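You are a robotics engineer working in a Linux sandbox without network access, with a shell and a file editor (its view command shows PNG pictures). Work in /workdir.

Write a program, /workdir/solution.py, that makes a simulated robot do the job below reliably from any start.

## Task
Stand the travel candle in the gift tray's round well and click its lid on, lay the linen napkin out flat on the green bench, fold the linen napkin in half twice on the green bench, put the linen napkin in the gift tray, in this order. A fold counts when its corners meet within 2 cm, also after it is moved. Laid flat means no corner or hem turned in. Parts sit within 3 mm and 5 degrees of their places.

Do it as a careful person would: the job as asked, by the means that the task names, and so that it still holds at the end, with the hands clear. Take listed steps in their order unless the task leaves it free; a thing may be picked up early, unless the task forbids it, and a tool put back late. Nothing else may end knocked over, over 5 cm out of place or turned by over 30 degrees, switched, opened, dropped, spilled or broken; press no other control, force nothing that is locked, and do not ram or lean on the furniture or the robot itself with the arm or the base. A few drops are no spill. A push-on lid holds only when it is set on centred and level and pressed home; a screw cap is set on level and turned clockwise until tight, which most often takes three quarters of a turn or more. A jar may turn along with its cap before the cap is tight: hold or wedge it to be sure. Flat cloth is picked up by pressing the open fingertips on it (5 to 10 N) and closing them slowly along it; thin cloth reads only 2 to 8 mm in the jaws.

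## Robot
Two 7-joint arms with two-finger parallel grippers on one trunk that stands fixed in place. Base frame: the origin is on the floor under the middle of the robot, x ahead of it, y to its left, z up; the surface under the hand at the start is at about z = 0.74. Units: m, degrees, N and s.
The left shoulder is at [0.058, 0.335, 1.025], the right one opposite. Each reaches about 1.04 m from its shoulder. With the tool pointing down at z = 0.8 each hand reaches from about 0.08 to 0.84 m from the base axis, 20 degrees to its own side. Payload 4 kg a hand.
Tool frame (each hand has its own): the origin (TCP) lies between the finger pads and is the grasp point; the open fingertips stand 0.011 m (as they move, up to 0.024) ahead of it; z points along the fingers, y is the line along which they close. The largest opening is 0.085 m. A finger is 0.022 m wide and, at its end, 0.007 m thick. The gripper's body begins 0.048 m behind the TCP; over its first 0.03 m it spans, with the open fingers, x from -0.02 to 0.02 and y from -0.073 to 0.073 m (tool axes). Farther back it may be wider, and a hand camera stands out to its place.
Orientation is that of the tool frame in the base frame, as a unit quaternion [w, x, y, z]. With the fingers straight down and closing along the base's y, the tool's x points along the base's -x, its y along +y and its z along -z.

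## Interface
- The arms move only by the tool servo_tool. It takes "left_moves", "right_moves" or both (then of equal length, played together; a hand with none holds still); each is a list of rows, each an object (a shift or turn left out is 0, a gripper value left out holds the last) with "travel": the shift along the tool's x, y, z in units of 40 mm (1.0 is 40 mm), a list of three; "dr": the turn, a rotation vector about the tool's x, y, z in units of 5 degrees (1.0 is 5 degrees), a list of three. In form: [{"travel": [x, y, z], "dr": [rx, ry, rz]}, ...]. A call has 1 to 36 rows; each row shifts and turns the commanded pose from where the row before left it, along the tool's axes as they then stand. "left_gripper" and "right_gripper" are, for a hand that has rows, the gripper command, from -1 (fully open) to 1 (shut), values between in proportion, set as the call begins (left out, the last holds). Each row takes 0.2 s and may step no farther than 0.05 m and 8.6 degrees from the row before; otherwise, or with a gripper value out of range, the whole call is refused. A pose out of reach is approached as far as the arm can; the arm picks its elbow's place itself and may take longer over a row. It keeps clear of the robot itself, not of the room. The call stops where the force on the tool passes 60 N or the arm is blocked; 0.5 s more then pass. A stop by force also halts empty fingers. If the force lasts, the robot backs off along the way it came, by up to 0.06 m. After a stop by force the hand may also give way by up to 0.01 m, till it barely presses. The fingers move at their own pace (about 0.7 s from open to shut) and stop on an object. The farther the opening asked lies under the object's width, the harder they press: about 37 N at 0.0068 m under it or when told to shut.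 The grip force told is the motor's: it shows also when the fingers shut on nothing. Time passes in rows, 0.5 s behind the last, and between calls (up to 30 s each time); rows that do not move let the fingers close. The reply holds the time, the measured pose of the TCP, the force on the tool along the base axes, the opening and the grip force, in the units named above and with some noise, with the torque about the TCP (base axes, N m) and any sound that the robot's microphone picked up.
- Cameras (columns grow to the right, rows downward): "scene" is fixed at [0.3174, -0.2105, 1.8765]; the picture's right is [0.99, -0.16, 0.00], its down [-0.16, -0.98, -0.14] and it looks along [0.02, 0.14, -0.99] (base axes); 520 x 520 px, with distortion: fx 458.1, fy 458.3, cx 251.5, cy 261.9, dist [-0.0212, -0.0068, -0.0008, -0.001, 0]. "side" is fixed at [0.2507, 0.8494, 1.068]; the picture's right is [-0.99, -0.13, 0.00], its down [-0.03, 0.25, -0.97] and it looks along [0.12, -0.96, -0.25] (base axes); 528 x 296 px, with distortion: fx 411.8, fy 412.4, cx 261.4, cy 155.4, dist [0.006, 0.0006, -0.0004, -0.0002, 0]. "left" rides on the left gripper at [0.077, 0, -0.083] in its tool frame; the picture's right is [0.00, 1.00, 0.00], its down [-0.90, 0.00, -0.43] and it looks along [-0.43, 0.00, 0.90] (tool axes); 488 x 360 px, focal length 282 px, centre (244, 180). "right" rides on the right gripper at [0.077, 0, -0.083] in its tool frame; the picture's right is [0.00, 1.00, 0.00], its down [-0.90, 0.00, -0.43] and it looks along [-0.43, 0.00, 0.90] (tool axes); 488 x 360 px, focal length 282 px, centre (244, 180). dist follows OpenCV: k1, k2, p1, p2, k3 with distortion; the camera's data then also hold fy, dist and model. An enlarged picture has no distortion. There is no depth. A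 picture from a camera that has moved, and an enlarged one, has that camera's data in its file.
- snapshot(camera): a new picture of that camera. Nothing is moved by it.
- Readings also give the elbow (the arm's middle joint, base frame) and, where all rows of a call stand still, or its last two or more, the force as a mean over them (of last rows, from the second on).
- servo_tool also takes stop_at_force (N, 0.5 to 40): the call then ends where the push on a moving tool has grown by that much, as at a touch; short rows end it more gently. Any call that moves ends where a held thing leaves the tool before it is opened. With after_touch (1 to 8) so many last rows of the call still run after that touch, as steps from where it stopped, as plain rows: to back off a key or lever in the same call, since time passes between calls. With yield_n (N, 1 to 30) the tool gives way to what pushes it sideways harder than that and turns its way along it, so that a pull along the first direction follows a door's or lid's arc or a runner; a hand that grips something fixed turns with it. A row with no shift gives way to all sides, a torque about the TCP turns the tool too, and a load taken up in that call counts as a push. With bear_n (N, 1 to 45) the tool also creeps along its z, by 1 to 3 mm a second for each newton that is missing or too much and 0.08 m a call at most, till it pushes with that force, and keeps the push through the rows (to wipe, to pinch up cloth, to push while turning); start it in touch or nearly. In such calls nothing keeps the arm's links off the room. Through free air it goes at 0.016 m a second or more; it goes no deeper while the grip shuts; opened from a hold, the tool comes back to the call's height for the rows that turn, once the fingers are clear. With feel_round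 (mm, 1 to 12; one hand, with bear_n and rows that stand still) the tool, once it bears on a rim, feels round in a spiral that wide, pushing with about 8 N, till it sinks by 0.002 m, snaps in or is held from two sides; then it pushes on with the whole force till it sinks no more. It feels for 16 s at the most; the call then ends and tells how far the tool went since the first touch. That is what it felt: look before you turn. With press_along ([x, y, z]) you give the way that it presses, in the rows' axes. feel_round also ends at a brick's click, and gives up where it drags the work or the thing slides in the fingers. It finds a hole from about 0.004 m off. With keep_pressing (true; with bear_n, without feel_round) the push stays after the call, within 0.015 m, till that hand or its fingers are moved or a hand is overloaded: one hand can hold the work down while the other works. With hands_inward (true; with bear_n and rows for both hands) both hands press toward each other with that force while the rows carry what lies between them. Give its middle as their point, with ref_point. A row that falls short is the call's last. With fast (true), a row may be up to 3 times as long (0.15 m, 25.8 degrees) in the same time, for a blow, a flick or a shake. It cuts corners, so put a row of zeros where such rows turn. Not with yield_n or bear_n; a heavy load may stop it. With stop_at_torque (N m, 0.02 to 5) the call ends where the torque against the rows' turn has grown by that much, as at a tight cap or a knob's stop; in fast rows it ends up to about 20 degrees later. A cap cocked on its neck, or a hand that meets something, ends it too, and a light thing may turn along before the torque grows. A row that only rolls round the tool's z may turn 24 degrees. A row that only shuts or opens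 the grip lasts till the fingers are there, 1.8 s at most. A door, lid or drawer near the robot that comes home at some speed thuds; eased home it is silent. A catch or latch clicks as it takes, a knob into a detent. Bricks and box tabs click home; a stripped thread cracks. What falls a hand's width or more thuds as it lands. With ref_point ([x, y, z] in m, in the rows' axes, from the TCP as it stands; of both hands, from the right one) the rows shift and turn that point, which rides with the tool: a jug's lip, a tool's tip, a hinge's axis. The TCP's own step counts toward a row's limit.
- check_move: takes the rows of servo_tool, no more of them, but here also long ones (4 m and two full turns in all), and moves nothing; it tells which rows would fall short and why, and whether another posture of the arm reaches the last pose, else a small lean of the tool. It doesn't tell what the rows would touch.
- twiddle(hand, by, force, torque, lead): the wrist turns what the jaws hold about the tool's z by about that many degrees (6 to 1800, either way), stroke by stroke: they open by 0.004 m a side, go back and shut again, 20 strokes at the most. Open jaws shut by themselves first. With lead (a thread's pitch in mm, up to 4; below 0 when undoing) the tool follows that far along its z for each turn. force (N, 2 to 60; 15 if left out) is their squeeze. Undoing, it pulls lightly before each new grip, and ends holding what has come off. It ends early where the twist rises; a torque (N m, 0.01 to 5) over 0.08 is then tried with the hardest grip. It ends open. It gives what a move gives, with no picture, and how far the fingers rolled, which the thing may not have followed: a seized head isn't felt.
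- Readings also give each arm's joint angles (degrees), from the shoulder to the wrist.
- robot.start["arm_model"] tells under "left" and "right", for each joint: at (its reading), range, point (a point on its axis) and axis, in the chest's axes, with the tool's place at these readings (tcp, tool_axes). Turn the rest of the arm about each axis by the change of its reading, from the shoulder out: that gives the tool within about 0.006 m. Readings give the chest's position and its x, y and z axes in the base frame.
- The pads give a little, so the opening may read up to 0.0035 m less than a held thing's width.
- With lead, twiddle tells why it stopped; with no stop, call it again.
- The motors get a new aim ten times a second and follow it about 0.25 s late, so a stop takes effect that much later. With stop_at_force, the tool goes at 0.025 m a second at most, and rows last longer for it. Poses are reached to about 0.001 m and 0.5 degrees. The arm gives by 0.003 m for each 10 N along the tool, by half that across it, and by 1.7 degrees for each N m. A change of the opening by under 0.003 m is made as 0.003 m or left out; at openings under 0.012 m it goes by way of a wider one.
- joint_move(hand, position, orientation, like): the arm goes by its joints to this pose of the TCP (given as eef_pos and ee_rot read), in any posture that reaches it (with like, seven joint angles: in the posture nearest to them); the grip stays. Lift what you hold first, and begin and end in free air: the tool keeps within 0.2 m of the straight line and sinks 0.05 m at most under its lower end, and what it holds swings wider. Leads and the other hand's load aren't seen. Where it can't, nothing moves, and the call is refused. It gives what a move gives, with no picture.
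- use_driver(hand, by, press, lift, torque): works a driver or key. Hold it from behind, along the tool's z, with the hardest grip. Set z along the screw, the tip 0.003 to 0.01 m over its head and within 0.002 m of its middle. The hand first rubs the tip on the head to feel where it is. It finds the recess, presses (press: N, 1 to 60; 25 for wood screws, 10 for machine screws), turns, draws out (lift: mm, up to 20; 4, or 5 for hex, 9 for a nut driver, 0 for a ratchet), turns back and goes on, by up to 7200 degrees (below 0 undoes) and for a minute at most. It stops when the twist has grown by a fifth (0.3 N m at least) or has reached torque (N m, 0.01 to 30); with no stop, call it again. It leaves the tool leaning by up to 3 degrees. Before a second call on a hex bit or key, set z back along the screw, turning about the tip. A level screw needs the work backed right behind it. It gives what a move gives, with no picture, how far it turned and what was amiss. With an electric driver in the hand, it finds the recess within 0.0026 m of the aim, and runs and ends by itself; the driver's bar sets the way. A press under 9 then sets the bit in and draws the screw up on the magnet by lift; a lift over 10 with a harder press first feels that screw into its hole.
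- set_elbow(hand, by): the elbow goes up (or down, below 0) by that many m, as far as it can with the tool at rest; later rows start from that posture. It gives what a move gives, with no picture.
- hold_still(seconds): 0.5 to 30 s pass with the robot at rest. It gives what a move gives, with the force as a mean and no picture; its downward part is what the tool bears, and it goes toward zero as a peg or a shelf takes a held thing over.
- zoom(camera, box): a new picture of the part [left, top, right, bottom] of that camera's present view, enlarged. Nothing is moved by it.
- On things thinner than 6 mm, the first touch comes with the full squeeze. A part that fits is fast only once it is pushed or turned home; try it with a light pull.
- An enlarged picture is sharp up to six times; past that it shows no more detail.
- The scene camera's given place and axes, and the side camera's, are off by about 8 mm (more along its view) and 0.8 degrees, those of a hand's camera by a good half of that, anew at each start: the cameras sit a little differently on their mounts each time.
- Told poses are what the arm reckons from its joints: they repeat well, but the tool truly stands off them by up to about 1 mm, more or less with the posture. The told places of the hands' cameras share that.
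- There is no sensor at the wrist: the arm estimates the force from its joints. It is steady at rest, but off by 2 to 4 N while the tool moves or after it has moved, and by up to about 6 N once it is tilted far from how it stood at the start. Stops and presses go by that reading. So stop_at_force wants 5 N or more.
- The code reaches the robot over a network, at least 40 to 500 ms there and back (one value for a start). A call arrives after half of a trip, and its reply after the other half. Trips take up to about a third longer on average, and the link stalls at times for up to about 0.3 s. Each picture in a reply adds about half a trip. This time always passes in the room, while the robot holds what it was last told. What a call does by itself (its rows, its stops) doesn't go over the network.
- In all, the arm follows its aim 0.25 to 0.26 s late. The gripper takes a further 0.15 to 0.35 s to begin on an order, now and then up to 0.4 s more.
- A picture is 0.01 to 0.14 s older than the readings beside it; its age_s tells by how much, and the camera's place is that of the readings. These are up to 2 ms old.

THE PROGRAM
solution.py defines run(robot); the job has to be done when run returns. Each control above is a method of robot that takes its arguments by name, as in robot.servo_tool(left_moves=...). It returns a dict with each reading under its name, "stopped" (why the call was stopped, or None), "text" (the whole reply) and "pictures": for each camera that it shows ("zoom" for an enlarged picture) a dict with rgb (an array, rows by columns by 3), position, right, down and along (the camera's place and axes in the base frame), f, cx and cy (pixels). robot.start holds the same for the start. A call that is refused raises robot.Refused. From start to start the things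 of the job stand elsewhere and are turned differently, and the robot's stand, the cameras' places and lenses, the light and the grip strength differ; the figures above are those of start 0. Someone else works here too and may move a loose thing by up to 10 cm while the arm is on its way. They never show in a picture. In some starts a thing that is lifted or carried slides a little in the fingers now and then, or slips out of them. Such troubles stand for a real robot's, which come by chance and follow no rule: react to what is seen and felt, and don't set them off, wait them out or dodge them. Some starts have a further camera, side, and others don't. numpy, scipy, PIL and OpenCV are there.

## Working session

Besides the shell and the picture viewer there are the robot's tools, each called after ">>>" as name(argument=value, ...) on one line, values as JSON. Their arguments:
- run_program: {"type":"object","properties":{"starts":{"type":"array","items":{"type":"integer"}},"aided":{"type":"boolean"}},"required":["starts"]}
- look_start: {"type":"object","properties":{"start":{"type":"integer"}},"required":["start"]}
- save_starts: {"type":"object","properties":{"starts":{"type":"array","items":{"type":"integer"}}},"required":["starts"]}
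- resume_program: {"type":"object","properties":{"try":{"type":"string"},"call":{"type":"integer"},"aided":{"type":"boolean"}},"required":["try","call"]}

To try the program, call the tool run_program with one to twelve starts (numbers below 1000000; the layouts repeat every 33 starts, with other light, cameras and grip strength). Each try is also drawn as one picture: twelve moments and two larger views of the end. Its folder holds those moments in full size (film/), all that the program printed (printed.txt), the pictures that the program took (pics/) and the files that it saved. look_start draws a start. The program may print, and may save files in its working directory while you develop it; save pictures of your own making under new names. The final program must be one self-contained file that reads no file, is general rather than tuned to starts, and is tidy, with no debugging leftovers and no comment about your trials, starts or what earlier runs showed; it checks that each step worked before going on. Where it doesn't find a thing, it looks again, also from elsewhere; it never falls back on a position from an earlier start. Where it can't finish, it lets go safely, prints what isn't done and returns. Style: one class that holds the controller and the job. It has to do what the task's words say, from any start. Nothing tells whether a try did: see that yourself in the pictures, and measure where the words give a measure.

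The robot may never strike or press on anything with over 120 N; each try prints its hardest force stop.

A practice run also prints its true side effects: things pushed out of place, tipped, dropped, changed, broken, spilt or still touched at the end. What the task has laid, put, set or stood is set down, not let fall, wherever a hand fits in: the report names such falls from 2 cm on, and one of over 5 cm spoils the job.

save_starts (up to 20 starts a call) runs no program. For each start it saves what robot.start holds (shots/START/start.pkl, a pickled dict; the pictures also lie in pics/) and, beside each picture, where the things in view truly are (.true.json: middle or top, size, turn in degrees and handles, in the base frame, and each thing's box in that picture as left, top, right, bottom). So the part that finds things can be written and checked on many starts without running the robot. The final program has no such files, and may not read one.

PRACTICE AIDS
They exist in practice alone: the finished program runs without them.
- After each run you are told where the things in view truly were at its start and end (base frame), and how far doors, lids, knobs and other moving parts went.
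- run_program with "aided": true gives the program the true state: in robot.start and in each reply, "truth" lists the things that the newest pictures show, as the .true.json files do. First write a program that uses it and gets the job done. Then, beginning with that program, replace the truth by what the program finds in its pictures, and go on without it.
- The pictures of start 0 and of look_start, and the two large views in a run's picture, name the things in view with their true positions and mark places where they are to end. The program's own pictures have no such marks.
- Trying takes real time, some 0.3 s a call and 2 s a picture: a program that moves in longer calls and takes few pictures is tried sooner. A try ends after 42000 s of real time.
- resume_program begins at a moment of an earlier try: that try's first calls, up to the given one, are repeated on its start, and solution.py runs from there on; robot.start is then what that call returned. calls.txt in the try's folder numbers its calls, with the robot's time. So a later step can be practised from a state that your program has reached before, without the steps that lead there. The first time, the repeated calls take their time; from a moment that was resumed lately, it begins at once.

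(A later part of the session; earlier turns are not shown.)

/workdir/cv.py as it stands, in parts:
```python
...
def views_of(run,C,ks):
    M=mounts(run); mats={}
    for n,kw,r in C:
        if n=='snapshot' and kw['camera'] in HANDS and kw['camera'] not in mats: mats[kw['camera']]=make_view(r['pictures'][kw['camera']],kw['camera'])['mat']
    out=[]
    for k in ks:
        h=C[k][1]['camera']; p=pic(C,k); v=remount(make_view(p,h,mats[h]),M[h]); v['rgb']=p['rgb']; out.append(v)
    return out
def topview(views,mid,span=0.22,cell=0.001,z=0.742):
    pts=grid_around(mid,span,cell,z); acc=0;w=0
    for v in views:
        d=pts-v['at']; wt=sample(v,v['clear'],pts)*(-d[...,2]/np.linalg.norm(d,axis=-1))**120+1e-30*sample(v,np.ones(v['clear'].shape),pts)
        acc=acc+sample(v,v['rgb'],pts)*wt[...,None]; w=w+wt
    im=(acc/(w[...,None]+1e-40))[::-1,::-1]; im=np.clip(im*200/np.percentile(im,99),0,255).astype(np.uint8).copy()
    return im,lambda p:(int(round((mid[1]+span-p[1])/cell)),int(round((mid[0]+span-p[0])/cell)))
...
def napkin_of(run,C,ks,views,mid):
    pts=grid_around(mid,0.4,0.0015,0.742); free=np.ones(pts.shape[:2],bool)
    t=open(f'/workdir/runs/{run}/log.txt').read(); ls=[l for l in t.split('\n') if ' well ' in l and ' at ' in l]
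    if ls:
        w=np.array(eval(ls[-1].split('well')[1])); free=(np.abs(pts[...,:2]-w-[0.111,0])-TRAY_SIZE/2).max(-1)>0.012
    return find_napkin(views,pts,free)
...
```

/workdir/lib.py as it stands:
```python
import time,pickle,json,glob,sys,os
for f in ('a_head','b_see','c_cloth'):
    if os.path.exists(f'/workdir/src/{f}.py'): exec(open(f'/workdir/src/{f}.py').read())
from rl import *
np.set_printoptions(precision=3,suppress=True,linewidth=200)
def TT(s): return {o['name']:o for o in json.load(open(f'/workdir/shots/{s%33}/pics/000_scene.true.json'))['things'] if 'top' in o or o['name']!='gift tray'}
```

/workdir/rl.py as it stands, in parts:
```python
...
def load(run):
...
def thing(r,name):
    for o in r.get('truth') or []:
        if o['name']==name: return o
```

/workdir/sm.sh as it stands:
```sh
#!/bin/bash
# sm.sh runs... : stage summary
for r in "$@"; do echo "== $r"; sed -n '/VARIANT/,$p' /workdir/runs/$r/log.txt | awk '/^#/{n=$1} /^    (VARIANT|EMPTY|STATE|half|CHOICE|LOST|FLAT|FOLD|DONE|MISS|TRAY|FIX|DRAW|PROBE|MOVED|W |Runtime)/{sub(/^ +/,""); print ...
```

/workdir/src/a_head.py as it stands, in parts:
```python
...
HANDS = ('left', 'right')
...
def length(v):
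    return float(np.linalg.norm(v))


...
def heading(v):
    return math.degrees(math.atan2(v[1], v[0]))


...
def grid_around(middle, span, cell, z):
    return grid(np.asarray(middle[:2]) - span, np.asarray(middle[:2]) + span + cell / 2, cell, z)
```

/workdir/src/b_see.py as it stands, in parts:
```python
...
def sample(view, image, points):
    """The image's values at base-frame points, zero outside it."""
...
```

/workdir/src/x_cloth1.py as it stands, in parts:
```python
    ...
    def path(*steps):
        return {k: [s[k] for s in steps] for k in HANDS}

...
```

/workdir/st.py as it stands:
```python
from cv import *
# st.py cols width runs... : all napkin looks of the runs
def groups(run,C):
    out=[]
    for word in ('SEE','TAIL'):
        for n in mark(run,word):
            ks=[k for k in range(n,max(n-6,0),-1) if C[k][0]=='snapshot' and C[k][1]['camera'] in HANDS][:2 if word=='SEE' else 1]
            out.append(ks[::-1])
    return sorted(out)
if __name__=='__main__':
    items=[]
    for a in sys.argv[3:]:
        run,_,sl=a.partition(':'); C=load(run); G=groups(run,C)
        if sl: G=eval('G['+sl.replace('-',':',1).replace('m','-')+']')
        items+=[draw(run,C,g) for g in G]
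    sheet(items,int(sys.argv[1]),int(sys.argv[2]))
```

```bash
cd /workdir && ./sm.sh $(cd runs; ls -d 012_*) 2>&1 | cut -c1-1800; cat cv.py; cat rl.py
```

```text
== 012_start0
 VARIANT 0.03.004 10.045; #100.140.211.063.2; C 0; W.004.002; half.072; #119.238.296.072.49; C -1; W.002.003; LOST; #142.153.384.086.37; C 0; W.002.002; half.092; #161.253.286.058.55; C 0; W.002.002; half.123; #179.327.331.074.86; C -1; W.002.002; half.153; #201.293.334.026.84; C 1; W.002.002; half.157; #223.331.337.013.99; DRAW -1; #235.336.337.008.99; FLAT.336 (([0.332,.468,.33 ,.333,.47 ,.331]),.99,.746); W.002.002; #255 FOLD1 [0.167,.337].009 (([0.006,.336,.336,.334,.334,.004]),.51,.757); W.003.002; #277 FOLD2 [0.169,.193].036 (([0.004,.033,.029,.036,.032,.008]),.26,.765); W scoop.006; MOVED [0.167,.177].023 (([0.012,.047,.041,.044,.04 ,.011]),.25,.788); W scoop.002; MISS [0.166,.176].021 (([0.023,.047,.04 ,.038,.037,.011]),.25,.788); DONE (([0.023,.047,.04 ,.038,.037,.011]),.25,.788); 
== 012_start1
 VARIANT 0.045.004 10.033; #110.170.218.060.24; C 0; W.001.004; half.139; #134.266.272.137.41; C 0; W.004.002; half.139; #153.297.298.046.68; C 0; W.003.002; half.116; #171.296.334.066.79; C -1; W.002.002; half.160; #193.274.341.010.8; C 1; W.002.002; half.160; #214.274.342.008.84; C -1; W.002.002; half.159; #237.335.346.043.93; C 1; W.002.002; half.132; #259.326.339.020.95; DRAW -1; #271.342.343.020.99; DRAW 1; #283.338.341.012.99; FLAT.339 (([0.326,.47 ,.335,.335,.473,.337]),.99,.747); W.004.002; #303 FOLD1 [0.166,.339].009 (([0.327,.334,.021,.008,.325,.331]),.51,.763); W.003.002; #325 FOLD2 [0.173,.174].016 (([0.004,.013,.014,.009,.011,.01 ]),.26,.762); W scoop.004; MOVED [0.176,.179].024 (([0.013,.028,.017,.024,.011,.034]),.26,.766); W scoop.003; DONE (([0.005,.015,.01 ,.01 ,.01 ,.017]),.26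,.771); 
== 012_start10
 VARIANT 0.045.002 10.033; #100.135.219.071.21; C 0; W.002.002; half.099; #119.271.288.059.57; C 0; W.004.002; half.095; #137.274.300.062.61; C 0; W.003.002; half.139; #155.287.296.072.6; C 0; W.003.002; half.096; #174.275.302.068.62; C -1; W.004.003; half.151; #196.312.333.042.81; C 1; W.002.002; half.157; #218.328.336.059.89; C -1; W.004.002; half.160; #244.335.336.015.97; FLAT.336 (([0.33 ,.471,.331,.328,.457,.322]),.97,.752); W.002.002; #264 FOLD1 [0.168,.339].013 (([0.012,.34 ,.329,.329,.318,.011]),.51,.753); W.002.002; W.002; W.002; W.002; #315 FOLD2 [0.193,.213].045 (([0.088,.091,.003,.013,.085,.088]),.3,.773); #318.193.214.046.3; C 0; W.003.002; half.105; LOST; #342.174.275.075.36; 
== 012_start13
 VARIANT 1.03.0 10.04; #79.159.225.073.21; C 0; W.003.009; half.093; #98.259.307.038.6; C -1; W.002.002; half.122; #117.304.332.042.78; C -1; W.004.002; half.155; #139.330.335.013.94; FLAT.332 (([0.315,.46 ,.329,.327,.457,.326]),.94,.755); W.002.002; #159 FOLD1 [0.180,.341].013 (([0.036,.326,.333,.334,.341,.007]),.52,.757); PROBE 20.046 7 1.006; PROBE 35.046 7 1.087; PROBE 3.046 7 1.003; PROBE 25.07 7 1.087; PROBE 25.046 25 1.004; PROBE 8.046 7 0.004; PROBE 25.046 7 0.007; #223 FOLD1b [0.21,.315].059 (([0.052,.176,.188,.212,.224,.012]),.43,.771); W.002.008; W.003; #255 FOLD2 [0.209,.221].092 (([0.152,.116,.064,.038,.202,.163]),.3,.778); #258.209.220.089.3; C 0; W.002.002; half.094; #276.225.332.065.54; C 1; W.002.002; half.153; #298.334.337.012.97; FLAT.336 (([0.327,.468,.328,.329,.459,.327]),.97,.748); W.002.002; #318 FOLD1 [0.169,.341].012 (([0.009,.339,.326,.331,.319,.013]),.5,.76); W.003.002; #340 FOLD2 [0.197,.220].053 (([0.082,.084,.033,.02 ,.114,.114]),.3,.774); #343.196.219.051.3; C 0; W.002.003; half.096; #362.243.276.114.4; 
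== 012_start19
 VARIANT 2.045.0 10.045; #79.174.238.057.27; C 0; W.002.001; LOST; #101.141.382.054.37; C 0; W.002.002; half.168; #125.242.314.145.45; C 0; W.003.002; half.103; #144.284.302.054.69; C 0; EMPTY; #153.283.303.054.69; C 0; W.002.002; half.111; #171.270.332.042.68; C -1; W.002.002; half.153; #193.338.340.016.98; FLAT.339 (([0.326,.468,.338,.32 ,.46 ,.328]),.98,.751); W.002.002; #213 FOLD1 [0.167,.337].020 (([0.025,.333,.331,.326,.324,.004]),.49,.767); PROBE 3.046 7 1.002; PROBE 25.07 7 1.085; PROBE 25.046 25 1.006; PROBE 8.046 7 0.002; PROBE 25.046 7 0.003; PROBE 20.046 7 1.003; PROBE 35.046 7 1.088; #277 FOLD1b [0.206,.300].067 (([0.055,.151,.163,.192,.203,.012]),.4,.777); W.002.004; W.002; W.003; #319 FOLD2 [0.195,.228].062 (([0.02 ,.188,.182,.202,.195,.019]),.29,.779); #322.194.228.061.29; C 0; W.002.002; half.098; #345.197.271.082.36; C 0; W.002.002; half.086; #367.193.325.081.41; 
== 012_start24
 VARIANT 0.045.005 10.04; #112.161.232.053.23; C 0; W.002.008; half.117; #131.272.277.078.51; C 0; W.002.002; half.134; #149.270.335.048.7; C 0; W.002.011; half.118; #167.270.301.022.68; C 0; W.002.002; half.128; #185.278.285.029.63; C 0; W.002.003; half.116; #203.265.283.024.62; C 0; W.002.003; half.137; #221.292.297.031.71; DRAW -1; #231.289.301.026.72; DRAW 1; #243.293.300.028.73; C 0; W.002.004; half.123; #262.288.324.061.73; C -1; W.007.002; half.178; LOST; #285.212.440.120.56; C 0; W.003.002; half.087; #304.289.304.089.63; 
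== 012_start27
 VARIANT 3.045.0 10.033; #113.173.238.054.25; C 0; W.002.010; half.099; #132.269.289.048.57; C -1; W.004.002; half.119; #152.267.302.034.63; C 0; W.003.002; half.098; #171.295.305.069.67; C 0; W.003.002; half.132; #189.286.287.048.62; C 0; W.003.002; half.106; #207.260.282.038.59; C 0; W.003.003; half.134; #225.273.297.066.61; C 0; W.002.002; half.105; #243.268.289.043.62; C 0; W.008.002; half.127; #261.278.284.045.63; C 0; W.004.002; half.107; #279.270.277.066.59; C 0; W.004.002; half.098; #297.283.324.084.71; C 0; W.002.002; half.149; #315.3.337.021.86; C -1; W.002.002; half.156; #337.274.342.011.83; 
== 012_start3
 VARIANT 0.03.006 14.033; #81.157.212.081.21; C 0; W.002.005; half.080; #100.232.250.074.35; C 0; W.002.003; half.118; #119.267.326.062.62; C 0; W.002.002; half.077; #137.299.302.053.7; C 1; W.002.003; half.141; #159.332.334.038.91; DRAW -1; #171.336.339.019.99; DRAW 1; #183.336.339.019 1.0; C 0; W.002.002; half.152; #202.305.338.019.9; DRAW -1; #212.305.338.016.9; DRAW 1; #224.306.339.018.91; C 0; W.002.002; half.150; #243.302.338.007.89; C -1; W.002.002; half.158; #265.335.339.016.99; DRAW 1; #277.339.340.017 1.0; DRAW -1; #289.339.339.018 1.0; FLAT.339 (([0.32 ,.473,.321,.319,.437,.328]), 1.0,.754); W.002.004; #309 FOLD1 [0.171,.338].007 (([0.008,.335,.319,.328,.312,.026]),.51,.753); W.003.003; #331 FOLD2 [0.167,.171].009 (([0.003,.013,.017,.01 ,.015,.017]),.24,.762); W scoop.003; MOVED [0.170,.173].008 (([0.017,.008,.005,.02 ,.014,.01 ]),.26,.761); W scoop.004; DONE (([0.031,.013,.008,.038,.037,.009]),.26,.775); 
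== 012_start4
 VARIANT 0.045.006 7.045; #100.159.234.046.27; C 0; W.003.004; half.141; #123.237.277.117.41; C 0; W.003.002; half.110; #142.24.284.049.51; C 0; W.003.002; half.083; #161.247.288.044.59; C 0; W.003.002; half.124; #179.26.29.064.56; C 0; W.002.003; half.114; #198.285.296.053.65; C -1; W.002.003; half.126; #220.285.331.036.77; C 1; W.002.002; half.156; #242.336.336.022.96; DRAW -1; #254.336.338.011.99; DRAW 1; #266.337.338.012 1.0; FLAT.338 (([0.334,.465,.327,.332,.466,.323]), 1.0,.748); W.002.002; #286 FOLD1 [0.170,.337].010 (([0.337,.332,.006,.006,.331,.325]),.51,.757); W.003.004; #308 FOLD2 [0.169,.172].011 (([0.005,.018,.005,.014,.007,.016]),.26,.759); W scoop.011; MOVED [0.169,.204].046 (([0.005,.076,.069,.073,.066,.021]),.26,.788); W scoop.003; DONE (([0.009,.171,.167,.169,.166,.022]),.31,.777); 
== 012_start5
 VARIANT 0.03.002 10.045; #90.170.211.046.23; C 0; W.002.004; half.126; #113.245.294.133.43; C 0; W.003.002; half.103; #132.265.289.045.63; C 0; W.002.002; half.094; #150.279.281.052.59; C 0; W.002.002; half.125; #169.281.300.049.62; C 0; W.007.002; half.105; #187.288.294.063.66; C -1; W.003.002; half.137; #212.312.331.075.79; C 1; W.004.004; half.159; #234.335.338.034.91; DRAW -1; #246.338.344.014 1.0; DRAW 1; #258.339.340.007 1.0; FLAT.339 (([0.334,.469,.334,.333,.471,.329]), 1.0,.75); W.002.002; #278 FOLD1 [0.167,.339].009 (([0.007,.335,.333,.336,.335,.012]),.51,.755); W.003.004; #300 FOLD2 [0.174,.189].030 (([0.007,.029,.05 ,.022,.045,.027]),.27,.771); W scoop.002; MISS [0.169,.194].031 (([0.009,.03 ,.049,.021,.043,.026]),.27,.774); W scoop.002; MISS [0.174,.204].036 (([0.035,.048,.054,.021,.044,.028]),.27,.775); DONE (([0.035,.048,.054,.021,.044,.028]),.27,.775); 
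== 012_start7
 VARIANT 0.045.004 14.045; #115.156.243.055.25; C 0; W.004.001; half.119; #134.310.319.052.75; C 0; W.003.002; half.124; #152.291.313.052.69; C 0; W.004.003; half.133; #170.272.278.052.59; C 0; W.008.003; half.108; #188.272.276.043.59; C -1; W.003.002; half.126; #214.284.293.054.65; C 0; W.008.002; half.104; #233.283.293.045.63; C -1; W.003.002; half.126; #256.282.298.050.66; C 0; W.002.003; half.106; #274.271.304.034.67; C -1; W.003.002; LOST; #296.241.291.096.45; C 0; W.002.003; half.086; #315.251.284.054.54; 
== 012_start9
 VARIANT 0.03.004 7.033; #99.168.271.072.27; C 0; W.002.001; half.100; #122.236.266.115.37; C 0; W.003.002; half.104; #141.239.328.041.58; C -1; W.001.002; half.124; #160.280.294.028.67; DRAW -1; #171.282.294.030.68; DRAW 1; #183.292.304.037.71; C 0; W.002.003; half.116; #202.303.336.072.85; C 0; W.002.002; half.150; #220.306.337.018.88; DRAW -1; #230.306.336.008.9; DRAW 1; #242.305.340.010.91; C -1; W.002.002; half.157; #265.334.339.019.97; FLAT.337 (([0.329,.468,.326,.331,.463,.331]),.97,.759); W.002.004; #285 FOLD1 [0.169,.337].009 (([0.025,.335,.333,.318,.317,.002]),.51,.755); W.003.005; #307 FOLD2 [0.171,.173].016 (([0.013,.009,.027,.008,.027,.024]),.25,.768); W scoop.006; MOVED [0.169,.173].012 (([0.007,.007,.037,.001,.037,.036]),.25,.758); W scoop.003; DONE (([0.036,.034,.035,.002,.003,.004]),.26,.769); 
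from lib import *
from mv import sheet,pic,mark
import ast
def mounts(run):
    t=open(f'/workdir/runs/{run}/log.txt').read()
    a=t.index('mount '); b=t.index('front',a)
    return eval(t[a+6:b],{'array':np.array})
def views_of(run,C,ks):
    M=mounts(run); mats={}
    for n,kw,r in C:
        if n=='snapshot' and kw['camera'] in HANDS and kw['camera'] not in mats: mats[kw['camera']]=make_view(r['pictures'][kw['camera']],kw['camera'])['mat']
    out=[]
    for k in ks:
        h=C[k][1]['camera']; p=pic(C,k); v=remount(make_view(p,h,mats[h]),M[h]); v['rgb']=p['rgb']; out.append(v)
    return out
def topview(views,mid,span=0.22,cell=0.001,z=0.742):
    pts=grid_around(mid,span,cell,z); acc=0;w=0
    for v in views:
        d=pts-v['at']; wt=sample(v,v['clear'],pts)*(-d[...,2]/np.linalg.norm(d,axis=-1))**120+1e-30*sample(v,np.ones(v['clear'].shape),pts)
        acc=acc+sample(v,v['rgb'],pts)*wt[...,None]; w=w+wt
    im=(acc/(w[...,None]+1e-40))[::-1,::-1]; im=np.clip(im*200/np.percentile(im,99),0,255).astype(np.uint8).copy()
    return im,lambda p:(int(round((mid[1]+span-p[1])/cell)),int(round((mid[0]+span-p[0])/cell)))
def feet(im,px,at,R,op,h,ok=True):
    tip=at+R[:,2]*tip_ahead(op)
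    for sg in (-1,1):
        c=tip+sg*R[:,1]*(op/2+0.0035)
        cv2.polylines(im,[np.array([px(c+a*0.011*R[:,0]+d*0.0035*R[:,1]) for a,d in ((1,1),(1,-1),(-1,-1),(-1,1))])],True,(255,0,0) if not ok else (255,255,0) if h=='left' else (0,255,0),2)
def napkin_of(run,C,ks,views,mid):
    pts=grid_around(mid,0.4,0.0015,0.742); free=np.ones(pts.shape[:2],bool)
    t=open(f'/workdir/runs/{run}/log.txt').read(); ls=[l for l in t.split('\n') if ' well ' in l and ' at ' in l]
    if ls:
        w=np.array(eval(ls[-1].split('well')[1])); free=(np.abs(pts[...,:2]-w-[0.111,0])-TRAY_SIZE/2).max(-1)>0.012
    return find_napkin(views,pts,free)
def draw(run,C,ks,span=0.22,cell=0.001,marks=True):
    views=views_of(run,C,ks); T=None
    for k in ks:
        T=thing(C[k][2],'linen napkin') or T
    mid=np.array(T['centre'][:2]) if T else np.mean([on_plane(v,v['centre'],0.74)[:2] for v in views],0)
    f=napkin_of(run,C,ks,views,mid)
    if f: mid=(f['outline'].min(0)+f['outline'].max(0))/2
    im,px=topview(views,mid,span,cell); tag=''
    if f and marks:
        o,whole=f['outline'],f['whole']
        for p in o[::4]: cv2.circle(im,px(p),0,(0,255,255) if whole else (255,0,255),-1)
        for v in vertices(o): cv2.putText(im,f"{v['angle']:.0f}/{v['square']:.1f}"[:].replace('/0.','/.'),px(v['at']-0.015*v['inward']+[0,.02]),0,.35,(255,255,255),1)
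        b=frame(o); tag=f' {length(b[1]-b[0]):.3f}x{length(b[2]-b[1]):.3f} h{hollow(o)*1000:.0f}'
        if callable(marks): tag+=marks(f,im,px)
        else:
            for k in range(ks[-1]+1,len(C)):
                n,kw,r=C[k]
                if n=='snapshot': break
                if 'bear_n' in kw and any(kw.get(h+'_gripper')==1 for h in HANDS):
                    for h in HANDS:
                        if kw.get(h+'_gripper')==1:
                            b=C[k-1][2]; q=b[h+'_ee_rot']; R=Rotation.from_quat(q[1:]+q[:1]).as_matrix(); op=b[h+'_width']
                            feet(im,px,np.array(b[h+'_eef_pos']),R,op,h,r[h+'_width']>0.0005); tag+=f" {r[h+'_width']*1e3:.1f}"
                    break
    if T:
        for i,c in enumerate(T['own_corners']): cv2.circle(im,px(c),3,(0,0,255),1); cv2.putText(im,str(i),(px(c)[0]+4,px(c)[1]+4),0,.4,(0,0,255),1)
    return (f'{run.split("start")[1]}#{ks[0]}'+tag,im)
if __name__=='__main__':
    items=[]
    for a in sys.argv[3:]:
        run,ks=a.split(':'); C=load(run)
        for g in ks.split('/'): items.append(draw(run,C,list(map(int,g.split(',')))))
    sheet(items,int(sys.argv[1]),int(sys.argv[2]))
import pickle, cv2, numpy as np
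def load(run):
    out=[]
    with open(f'runs/{run}/calls.pkl','rb') as f:
        while True:
            try: n,kw,r=pickle.load(f)
            except EOFError: break
            for p in r.get('pictures',{}).values(): p['rgb']=cv2.imdecode(p['rgb'],1)
            out.append((n,kw,r))
    return out
def thing(r,name):
    for o in r.get('truth') or []:
        if o['name']==name: return o
```

```bash
cd /workdir && python st.py 6 300 012_start27 012_start5:4-9
```

```text
(no output)
```

View /workdir/v/m.png

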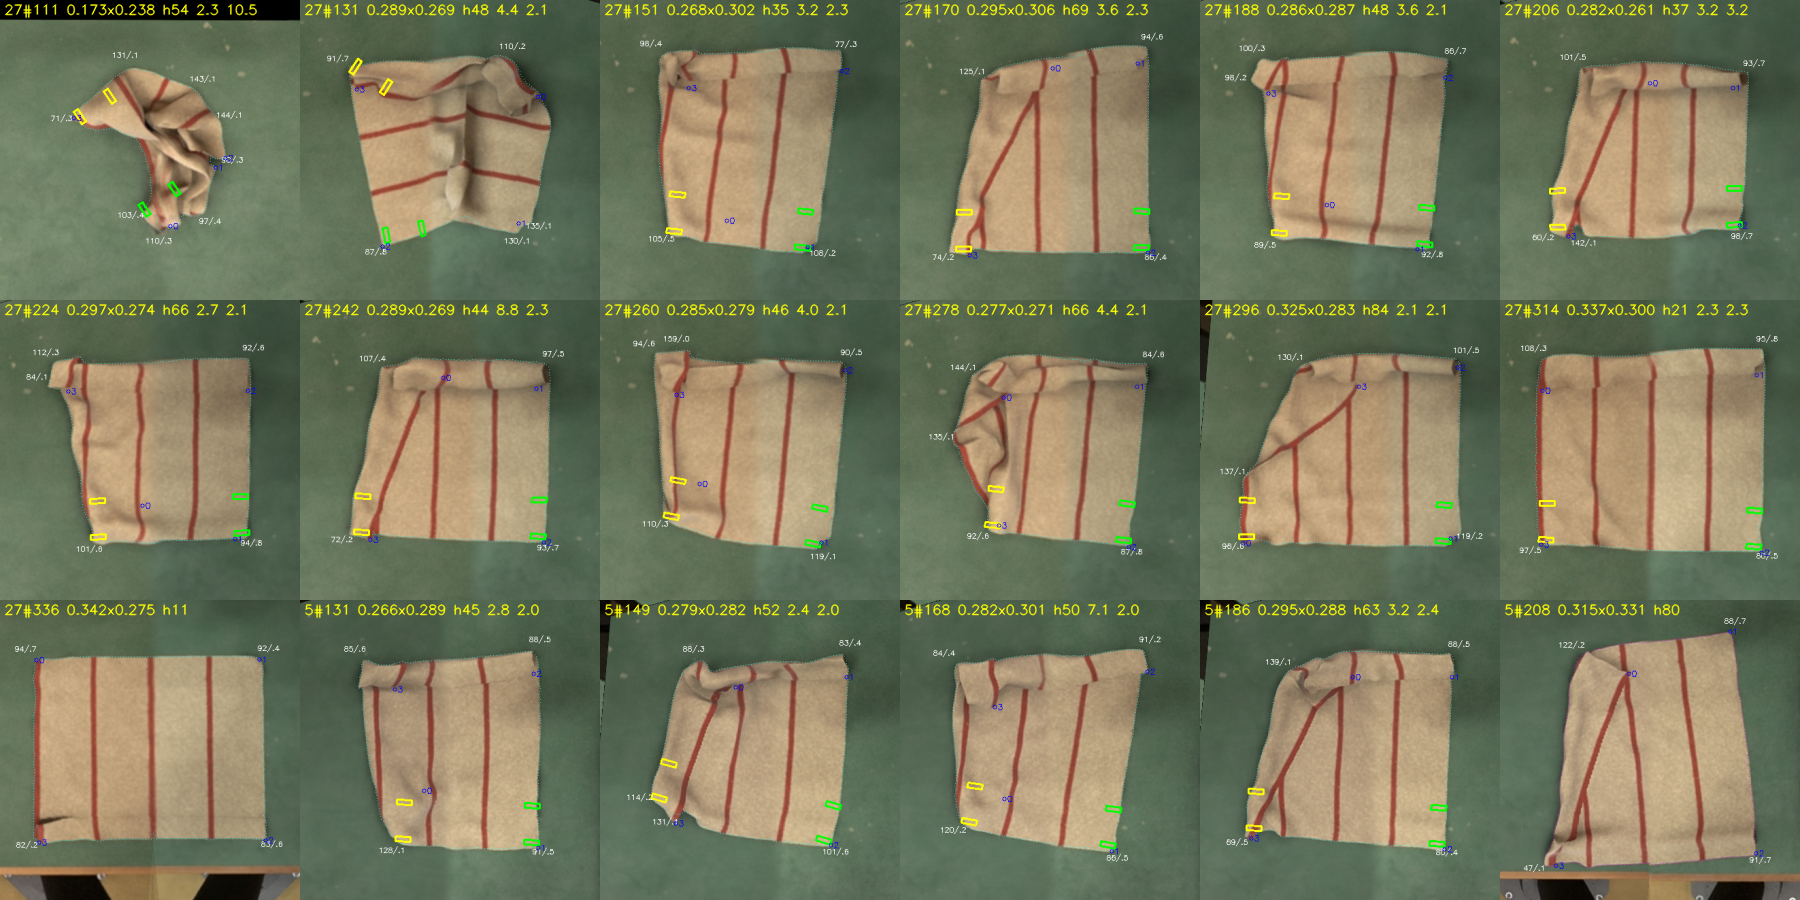

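```bash
cd /workdir && cat lib.py mv.py | head -60; cat > ds.py <<'E'
# ds.py runs... : data set of napkin looks -> ds/<run>.pkl
import sys,os,pickle,re
from cv import *
from st import groups
os.makedirs('ds',exist_ok=True)
for run in sys.argv[1:]:
    if os.path.exists(f'ds/{run}.pkl'): continue
    C=load(run); t=open(f'runs/{run}/log.txt').read()
    try: G=groups(run,C)
    except Exception as e: print(run,e); continue
    front=float(re.search(r'front ([0-9.]+)',t).group(1))
    ls=[l for l in t.split('\n') if ' well ' in l and ' at ' in l]
    well=np.array(eval(ls[-1].split('well')[1])) if ls else None
    out=[]
    for g in G:
        if len(g)<2: continue
        T=thing(C[g[-1]][2],'linen napkin') or thing(C[g[0]][2],'linen napkin')
        if not T: continue
        views=views_of(run,C,g); mid=np.array(T['centre'][:2])
        f=napkin_of(run,C,g,views,mid)
        if not f: continue
        pts=grid_around(mid,0.3,0.0015,0.742)
        red=np.any([sample(v, v['clear'] & (v['warm'] > 0.55), pts) > 0.5 for v in views], 0)
        im,px=topview(views,mid,0.3,0.0015)
        # the last hold before this look
        prev=out[-1]['k'] if out else 0; hold=None; way=None; pinch=None
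        hs=[k for k in range(prev,g[0]) if C[k][0]=='servo_tool' and any(0.0005<C[k][2][h+'_width']<0.02 and h+'_moves' in C[k][1] for h in HANDS)]
        if hs and out:
            high=[k for k in hs if max(C[k][2][h+'_eef_pos'][2] for h in HANDS if h+'_moves' in C[k][1])>1.0]
            hands=[h for h in HANDS if h+'_moves' in C[hs[-1]][1]]
            end=np.array([C[hs[-1]][2][h+'_eef_pos'] for h in hands])
            if high:
                way=float(np.sign(end[:,0].mean()-np.mean([C[high[-1]][2][h+'_eef_pos'][0] for h in hands])))
            hold=end
            pinch=[(h,np.array(C[hs[0]][2][h+'_eef_pos']),C[hs[0]][2][h+'_width']) for h in HANDS if h+'_moves' in C[hs[0]][1]]
        out.append(dict(run=run,k=g[-1],napkin=f,T=T,mid=mid,redpts=pts[red][:,:2].astype(np.float32),im=cv2.imencode('.jpg',im)[1],way=way,hold=hold,pinch=pinch,front=front,well=well,time=C[g[0]-1][2].get('time_s')))
    pickle.dump(out,open(f'ds/{run}.pkl','wb')); print(run,len(out))
E
(python ds.py $(cd runs; ls -d 008_* 011_*) > /tmp/a.txt 2>&1 &  python ds.py $(cd runs; ls -d 009_* 012_*) > /tmp/b.txt 2>&1; wait); cat /tmp/a.txt /tmp/b.txt | tr '\n' ' '
```

```text
import time,pickle,json,glob,sys,os
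for f in ('a_head','b_see','c_cloth'):
    if os.path.exists(f'/workdir/src/{f}.py'): exec(open(f'/workdir/src/{f}.py').read())
from rl import *
np.set_printoptions(precision=3,suppress=True,linewidth=200)
def TT(s): return {o['name']:o for o in json.load(open(f'/workdir/shots/{s%33}/pics/000_scene.true.json'))['things'] if 'top' in o or o['name']!='gift tray'}
from rl import *
import sys
def sheet(items,cols=4,w=488,out='/workdir/v/m.png'):
    ims=[]
    for tag,im in items:
        im=np.ascontiguousarray(im); im=cv2.resize(im,(w,round(im.shape[0]*w/im.shape[1])),interpolation=cv2.INTER_AREA if w<im.shape[1] else cv2.INTER_CUBIC)
        cv2.putText(im,tag,(4,14),cv2.FONT_HERSHEY_SIMPLEX,.45,(255,255,0),1,cv2.LINE_AA); ims.append(im)
    rows=[ims[i:i+cols] for i in range(0,len(ims),cols)]
    W=np.zeros((sum(max(i.shape[0] for i in r) for r in rows),w*cols,3),np.uint8); y=0
    for r in rows:
        for k,im in enumerate(r): W[y:y+im.shape[0],k*w:(k+1)*w]=im
        y+=max(i.shape[0] for i in r)
    cv2.imwrite(out,W[...,::-1])
def mark(run,word):
    out=[];n=0
    for l in open(f'/workdir/runs/{run}/log.txt'):
        if l.startswith('#'): n=int(l.split()[0][1:])
        elif l.strip().startswith(word): out.append(n)
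    return out
def pic(C,k): return list(C[k][2]['pictures'].values())[0]
if __name__=='__main__':   # mv.py cols width run:k,k ...
    items=[]
    for a in sys.argv[3:]:
        run,ks=a.split(':'); C=load(run)
        if '-' in ks: a,b=map(int,ks.split('-')); ks=[k for k in range(a,min(b+1,len(C))) if C[k][2].get('pictures')]
        else: ks=map(int,ks.split(','))
        items+=[(f'{run} {k}',pic(C,k)['rgb']) for k in ks]
    sheet(items,int(sys.argv[1]),int(sys.argv[2]))
008_start0 10 008_start10 3 008_start12 2 008_start13 7 008_start16 3 008_start2 8 008_start22 9 008_start24 9 008_start28 7 008_start30 13 008_start4 8 008_start6 13 011_start0 12 011_start10 6 011_start12 11 011_start14 11 011_start16 8 011_start2 9 011_start22 11 011_start24 10 011_start28 11 011_start30 11 011_start4 11 011_start6 9 009_start0 10 009_start10 9 009_start12 0 009_start14 9 009_start16 9 009_start2 6 009_start22 10 009_start24 12 009_start28 11 009_start30 7 009_start4 8 009_start6 11 012_start0 13 012_start1 14 012_start10 14 012_start13 14 012_start19 16 012_start24 12 012_start27 13 012_start3 17 012_start4 15 012_start5 17 012_start7 13 012_start9 16 
```

```bash
cd /workdir && cat > an1.py <<'E'
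from lib import *
D=[d for f in sorted(glob.glob('ds/*.pkl')) for d in pickle.load(open(f,'rb'))]
print(len(D))
def cdist(T,p):
    c=np.array(T['own_corners'])[:,:2]; d=np.linalg.norm(c-p[:2],axis=1); return d.argmin(),d.min()
rows=[]
for a,b in zip(D,D[1:]):
    if a['run']!=b['run'] or not b['pinch'] or len(b['pinch'])<2 or b['way'] is None or len(b['hold'])<2: continue
    if a['T']['lies_open']>0.9: continue
    (i,di),(j,dj)=[cdist(a['T'],p[1]) for p in b['pinch']]
    ang=heading(b['pinch'][0][1]-b['pinch'][1][1])
    half=length((b['hold'][0]-b['hold'][1])[:2])/2
    rows.append((a['run'],a['k'],a['T']['lies_open'],b['T']['lies_open'],(i-j)%2,di,dj,b['pinch'][0][2],b['pinch'][1][2],ang,half,b['way']))
for r in rows:
    if r[2]>0.5: print(r[0][:3]+'_'+r[0][9:],r[1],'%.2f->%.2f adj%d d %.3f %.3f w %.1f %.1f ang %.0f half %.3f way %d'%(r[2],r[3],r[4],r[5],r[6],r[7]*1e3,r[8]*1e3,r[9],r[10],r[11]))
E
python an1.py | sort -k12,12 -n | awk '{print}' | sort -t' ' -k14,14n | head -170
```

```text
488
012_3 119 0.62->0.70 adj1 d 0.034 0.089 w 2.0 2.0 ang 101 half 0.080 way 1
012_4 142 0.51->0.59 adj1 d 0.101 0.027 w 3.6 2.5 ang 82 half 0.086 way 1
011_14 241 0.51->0.57 adj1 d 0.058 0.034 w 1.9 2.4 ang 127 half 0.089 way 1
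012_24 285 0.56->0.63 adj1 d 0.081 0.037 w 3.2 2.5 ang 43 half 0.090 way 1
012_10 155 0.60->0.62 adj1 d 0.055 0.037 w 3.5 2.5 ang 75 half 0.097 way 1
012_5 132 0.63->0.59 adj1 d 0.051 0.036 w 2.8 2.0 ang 88 half 0.097 way 1
012_10 119 0.57->0.61 adj1 d 0.018 0.037 w 4.7 2.5 ang 81 half 0.099 way 1
012_27 152 0.63->0.67 adj1 d 0.074 0.028 w 3.2 2.3 ang 82 half 0.099 way 1
012_27 279 0.59->0.71 adj1 d 0.029 0.037 w 4.4 2.1 ang 83 half 0.100 way 1
012_27 189 0.62->0.59 adj1 d 0.067 0.037 w 3.6 2.1 ang 85 half 0.106 way 1
012_27 225 0.61->0.62 adj1 d 0.068 0.037 w 2.7 2.1 ang 92 half 0.106 way 1
012_5 169 0.62->0.66 adj1 d 0.048 0.036 w 7.1 2.0 ang 80 half 0.106 way 1
012_7 214 0.65->0.63 adj1 d 0.075 0.035 w 8.4 2.3 ang 88 half 0.106 way 1
012_27 261 0.63->0.59 adj1 d 0.040 0.026 w 4.0 2.1 ang 79 half 0.107 way 1
012_7 256 0.66->0.67 adj1 d 0.074 0.035 w 2.7 3.0 ang 80 half 0.108 way 1
008_24 149 0.54->0.33 adj1 d 0.029 0.029 w 2.0 2.0 ang 105 half 0.109 way -1
011_4 136 0.51->0.66 adj1 d 0.038 0.014 w 3.6 7.9 ang 108 half 0.112 way 1
012_7 170 0.59->0.59 adj1 d 0.062 0.035 w 8.0 3.0 ang 78 half 0.112 way 1
011_0 152 0.63->0.82 adj1 d 0.040 0.017 w 3.2 3.2 ang 75 half 0.113 way 1
012_4 179 0.56->0.65 adj1 d 0.031 0.025 w 2.5 3.6 ang 170 half 0.114 way 1
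012_19 153 0.69->0.68 adj1 d 0.044 0.025 w 2.0 2.4 ang 173 half 0.115 way 1
011_6 143 0.54->0.65 adj1 d 0.036 0.040 w 1.9 2.4 ang 88 half 0.117 way 1
012_9 183 0.71->0.85 adj1 d 0.037 0.023 w 2.1 3.3 ang 96 half 0.117 way 1
012_1 153 0.68->0.79 adj1 d 0.059 0.037 w 3.2 2.4 ang 90 half 0.119 way 1
012_24 149 0.70->0.68 adj1 d 0.033 0.035 w 2.5 11.2 ang 93 half 0.119 way 1
012_24 185 0.63->0.62 adj1 d 0.006 0.038 w 2.5 3.5 ang 85 half 0.119 way 1
012_27 132 0.57->0.63 adj1 d 0.028 0.038 w 4.4 2.1 ang 12 half 0.119 way 1
012_13 98 0.60->0.78 adj1 d 0.036 0.008 w 2.4 2.4 ang 170 half 0.122 way 1
012_0 161 0.55->0.86 adj1 d 0.038 0.039 w 2.4 2.8 ang -171 half 0.123 way 1
012_9 141 0.58->0.67 adj1 d 0.035 0.018 w 1.5 2.7 ang 174 half 0.123 way 1
012_24 243 0.73->0.73 adj1 d 0.035 0.038 w 2.5 4.0 ang 92 half 0.124 way 1
012_4 161 0.59->0.56 adj1 d 0.066 0.036 w 3.2 2.5 ang 87 half 0.124 way 1
009_4 112 0.53->0.61 adj1 d 0.035 0.052 w 5.0 3.2 ang 79 half 0.125 way 1
012_4 198 0.65->0.77 adj1 d 0.036 0.037 w 2.2 3.2 ang 108 half 0.126 way -1
012_5 150 0.59->0.62 adj1 d 0.067 0.034 w 2.4 2.0 ang 75 half 0.126 way 1
012_7 134 0.75->0.69 adj1 d 0.068 0.039 w 3.0 2.3 ang 93 half 0.126 way 1
012_7 233 0.63->0.66 adj1 d 0.047 0.038 w 3.4 2.3 ang 88 half 0.126 way -1
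012_7 188 0.59->0.65 adj1 d 0.050 0.037 w 3.4 2.7 ang 84 half 0.127 way -1
012_27 243 0.62->0.63 adj1 d 0.040 0.035 w 8.8 2.3 ang 88 half 0.128 way 1
012_24 167 0.68->0.63 adj1 d 0.037 0.038 w 2.5 2.5 ang 91 half 0.129 way 1
011_6 161 0.65->0.69 adj1 d 0.032 0.034 w 3.2 1.9 ang 87 half 0.132 way 1
009_24 124 0.61->0.82 adj1 d 0.041 0.041 w 2.7 2.0 ang 18 half 0.133 way 1
012_27 171 0.67->0.62 adj1 d 0.039 0.036 w 3.6 2.3 ang 90 half 0.133 way 1
012_27 207 0.59->0.61 adj1 d 0.043 0.030 w 3.2 3.2 ang 91 half 0.134 way 1
009_22 136 0.74->0.92 adj1 d 0.038 0.041 w 2.0 2.5 ang 113 half 0.135 way -1
012_24 131 0.51->0.70 adj0 d 0.037 0.052 w 2.5 2.5 ang 105 half 0.135 way 1
012_7 152 0.69->0.59 adj1 d 0.059 0.037 w 4.9 3.0 ang 92 half 0.135 way 1
009_4 141 0.61->0.46 adj1 d 0.042 0.017 w 1.4 4.0 ang 111 half 0.137 way 1
012_5 187 0.66->0.79 adj1 d 0.043 0.037 w 3.2 2.4 ang 85 half 0.137 way -1
012_24 203 0.62->0.71 adj1 d 0.035 0.042 w 2.5 3.2 ang 92 half 0.138 way 1
009_2 219 0.61->0.37 adj1 d 0.036 0.043 w 1.5 2.5 ang 0 half 0.140 way 1
011_28 155 0.62->0.91 adj1 d 0.035 0.044 w 1.5 2.3 ang 53 half 0.140 way -1
012_10 137 0.61->0.60 adj1 d 0.039 0.036 w 4.0 2.7 ang 81 half 0.140 way 1
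012_3 137 0.70->0.91 adj1 d 0.036 0.027 w 2.0 3.2 ang 178 half 0.141 way 1
008_2 192 0.70->0.71 adj1 d 0.029 0.024 w 2.0 1.5 ang 79 half 0.142 way 1
012_27 297 0.71->0.86 adj1 d 0.038 0.025 w 2.1 2.1 ang 89 half 0.149 way 1
011_6 179 0.69->0.86 adj1 d 0.039 0.036 w 1.9 1.9 ang 80 half 0.150 way -1
012_10 174 0.62->0.81 adj1 d 0.035 0.034 w 4.0 3.2 ang 175 half 0.150 way -1
012_9 202 0.85->0.88 adj1 d 0.020 0.036 w 2.1 2.1 ang 91 half 0.150 way 1
011_22 114 0.52->0.87 adj1 d 0.035 0.036 w 2.0 2.5 ang 41 half 0.151 way -1
011_30 98 0.56->0.91 adj1 d 0.041 0.036 w 2.5 2.5 ang 86 half 0.153 way -1
012_0 179 0.86->0.84 adj1 d 0.033 0.036 w 2.4 2.0 ang 83 half 0.153 way -1
012_13 276 0.54->0.97 adj1 d 0.036 0.027 w 2.4 2.8 ang 180 half 0.153 way 1
009_16 122 0.65->0.83 adj1 d 0.038 0.040 w 2.0 3.6 ang 110 half 0.154 way -1
011_0 171 0.82->0.91 adj1 d 0.035 0.038 w 2.0 2.4 ang 90 half 0.154 way -1
012_19 171 0.68->0.98 adj1 d 0.036 0.040 w 2.0 2.0 ang 93 half 0.154 way -1
011_14 154 0.69->0.91 adj1 d 0.037 0.038 w 1.9 1.9 ang 105 half 0.155 way -1
011_16 238 0.89->0.92 adj1 d 0.036 0.035 w 2.0 2.4 ang 86 half 0.155 way -1
012_13 117 0.78->0.94 adj1 d 0.038 0.037 w 4.6 2.4 ang 101 half 0.155 way -1
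009_24 141 0.82->0.46 adj1 d 0.034 0.027 w 1.5 1.5 ang 84 half 0.156 way -1
011_28 198 0.87->0.95 adj1 d 0.036 0.035 w 1.9 2.3 ang 91 half 0.156 way -1
011_30 161 0.90->0.97 adj1 d 0.033 0.034 w 2.5 2.5 ang 90 half 0.156 way 1
012_27 315 0.86->0.83 adj1 d 0.035 0.037 w 2.3 2.3 ang 88 half 0.156 way -1
012_4 220 0.77->0.96 adj1 d 0.038 0.030 w 2.9 2.5 ang 173 half 0.156 way 1
009_30 117 0.69->0.88 adj1 d 0.036 0.035 w 1.9 2.5 ang 87 half 0.157 way -1
011_16 153 0.78->0.91 adj1 d 0.041 0.040 w 2.4 2.7 ang 89 half 0.157 way -1
011_24 208 0.71->0.96 adj1 d 0.036 0.035 w 2.5 2.5 ang 103 half 0.157 way -1
012_10 196 0.81->0.89 adj1 d 0.033 0.034 w 2.5 2.5 ang 91 half 0.157 way 1
011_12 136 0.81->0.93 adj1 d 0.033 0.035 w 1.9 1.9 ang 81 half 0.158 way 1
011_2 137 0.86->0.91 adj1 d 0.040 0.033 w 2.5 2.5 ang 70 half 0.158 way -1
011_22 136 0.87->0.97 adj1 d 0.031 0.031 w 2.0 2.0 ang 89 half 0.158 way 1
011_4 155 0.66->0.91 adj1 d 0.037 0.036 w 2.2 2.5 ang 93 half 0.158 way -1
012_0 201 0.84->0.99 adj1 d 0.034 0.031 w 2.0 2.0 ang 96 half 0.158 way 1
012_3 243 0.89->0.99 adj1 d 0.035 0.037 w 2.0 2.0 ang 90 half 0.158 way -1
009_16 152 0.84->0.90 adj1 d 0.030 0.031 w 2.4 2.0 ang 93 half 0.159 way 1
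009_30 147 0.88->0.90 adj1 d 0.034 0.032 w 2.5 2.5 ang 91 half 0.159 way 1
011_12 221 0.89->0.94 adj1 d 0.033 0.036 w 1.9 2.5 ang 90 half 0.159 way 1
011_2 244 0.89->0.94 adj1 d 0.029 0.033 w 2.5 2.5 ang 90 half 0.159 way 1
012_1 214 0.84->0.93 adj1 d 0.035 0.037 w 2.4 2.4 ang 89 half 0.159 way -1
012_5 212 0.79->0.91 adj1 d 0.031 0.036 w 4.3 4.8 ang 6 half 0.159 way 1
011_16 195 0.88->0.93 adj1 d 0.038 0.039 w 2.4 2.4 ang 87 half 0.160 way -1
011_6 200 0.86->0.93 adj1 d 0.035 0.035 w 1.9 2.4 ang 95 half 0.160 way 1
011_6 243 0.89->0.95 adj1 d 0.034 0.034 w 1.9 1.9 ang 95 half 0.160 way 1
012_10 218 0.89->0.97 adj1 d 0.034 0.033 w 4.7 2.5 ang 80 half 0.160 way -1
012_1 171 0.79->0.80 adj1 d 0.036 0.037 w 2.7 2.4 ang 90 half 0.161 way -1
012_1 193 0.80->0.84 adj1 d 0.032 0.033 w 2.4 2.7 ang 90 half 0.161 way 1
011_10 160 0.65->0.95 adj1 d 0.034 0.032 w 2.5 4.5 ang 168 half 0.162 way -1
008_2 128 0.57->0.51 adj0 d 0.028 0.027 w 5.3 2.5 ang 100 half 0.170 way 1
009_14 142 0.60->0.32 adj1 d 0.045 0.046 w 2.7 4.9 ang 105 half 0.211 way 1
```

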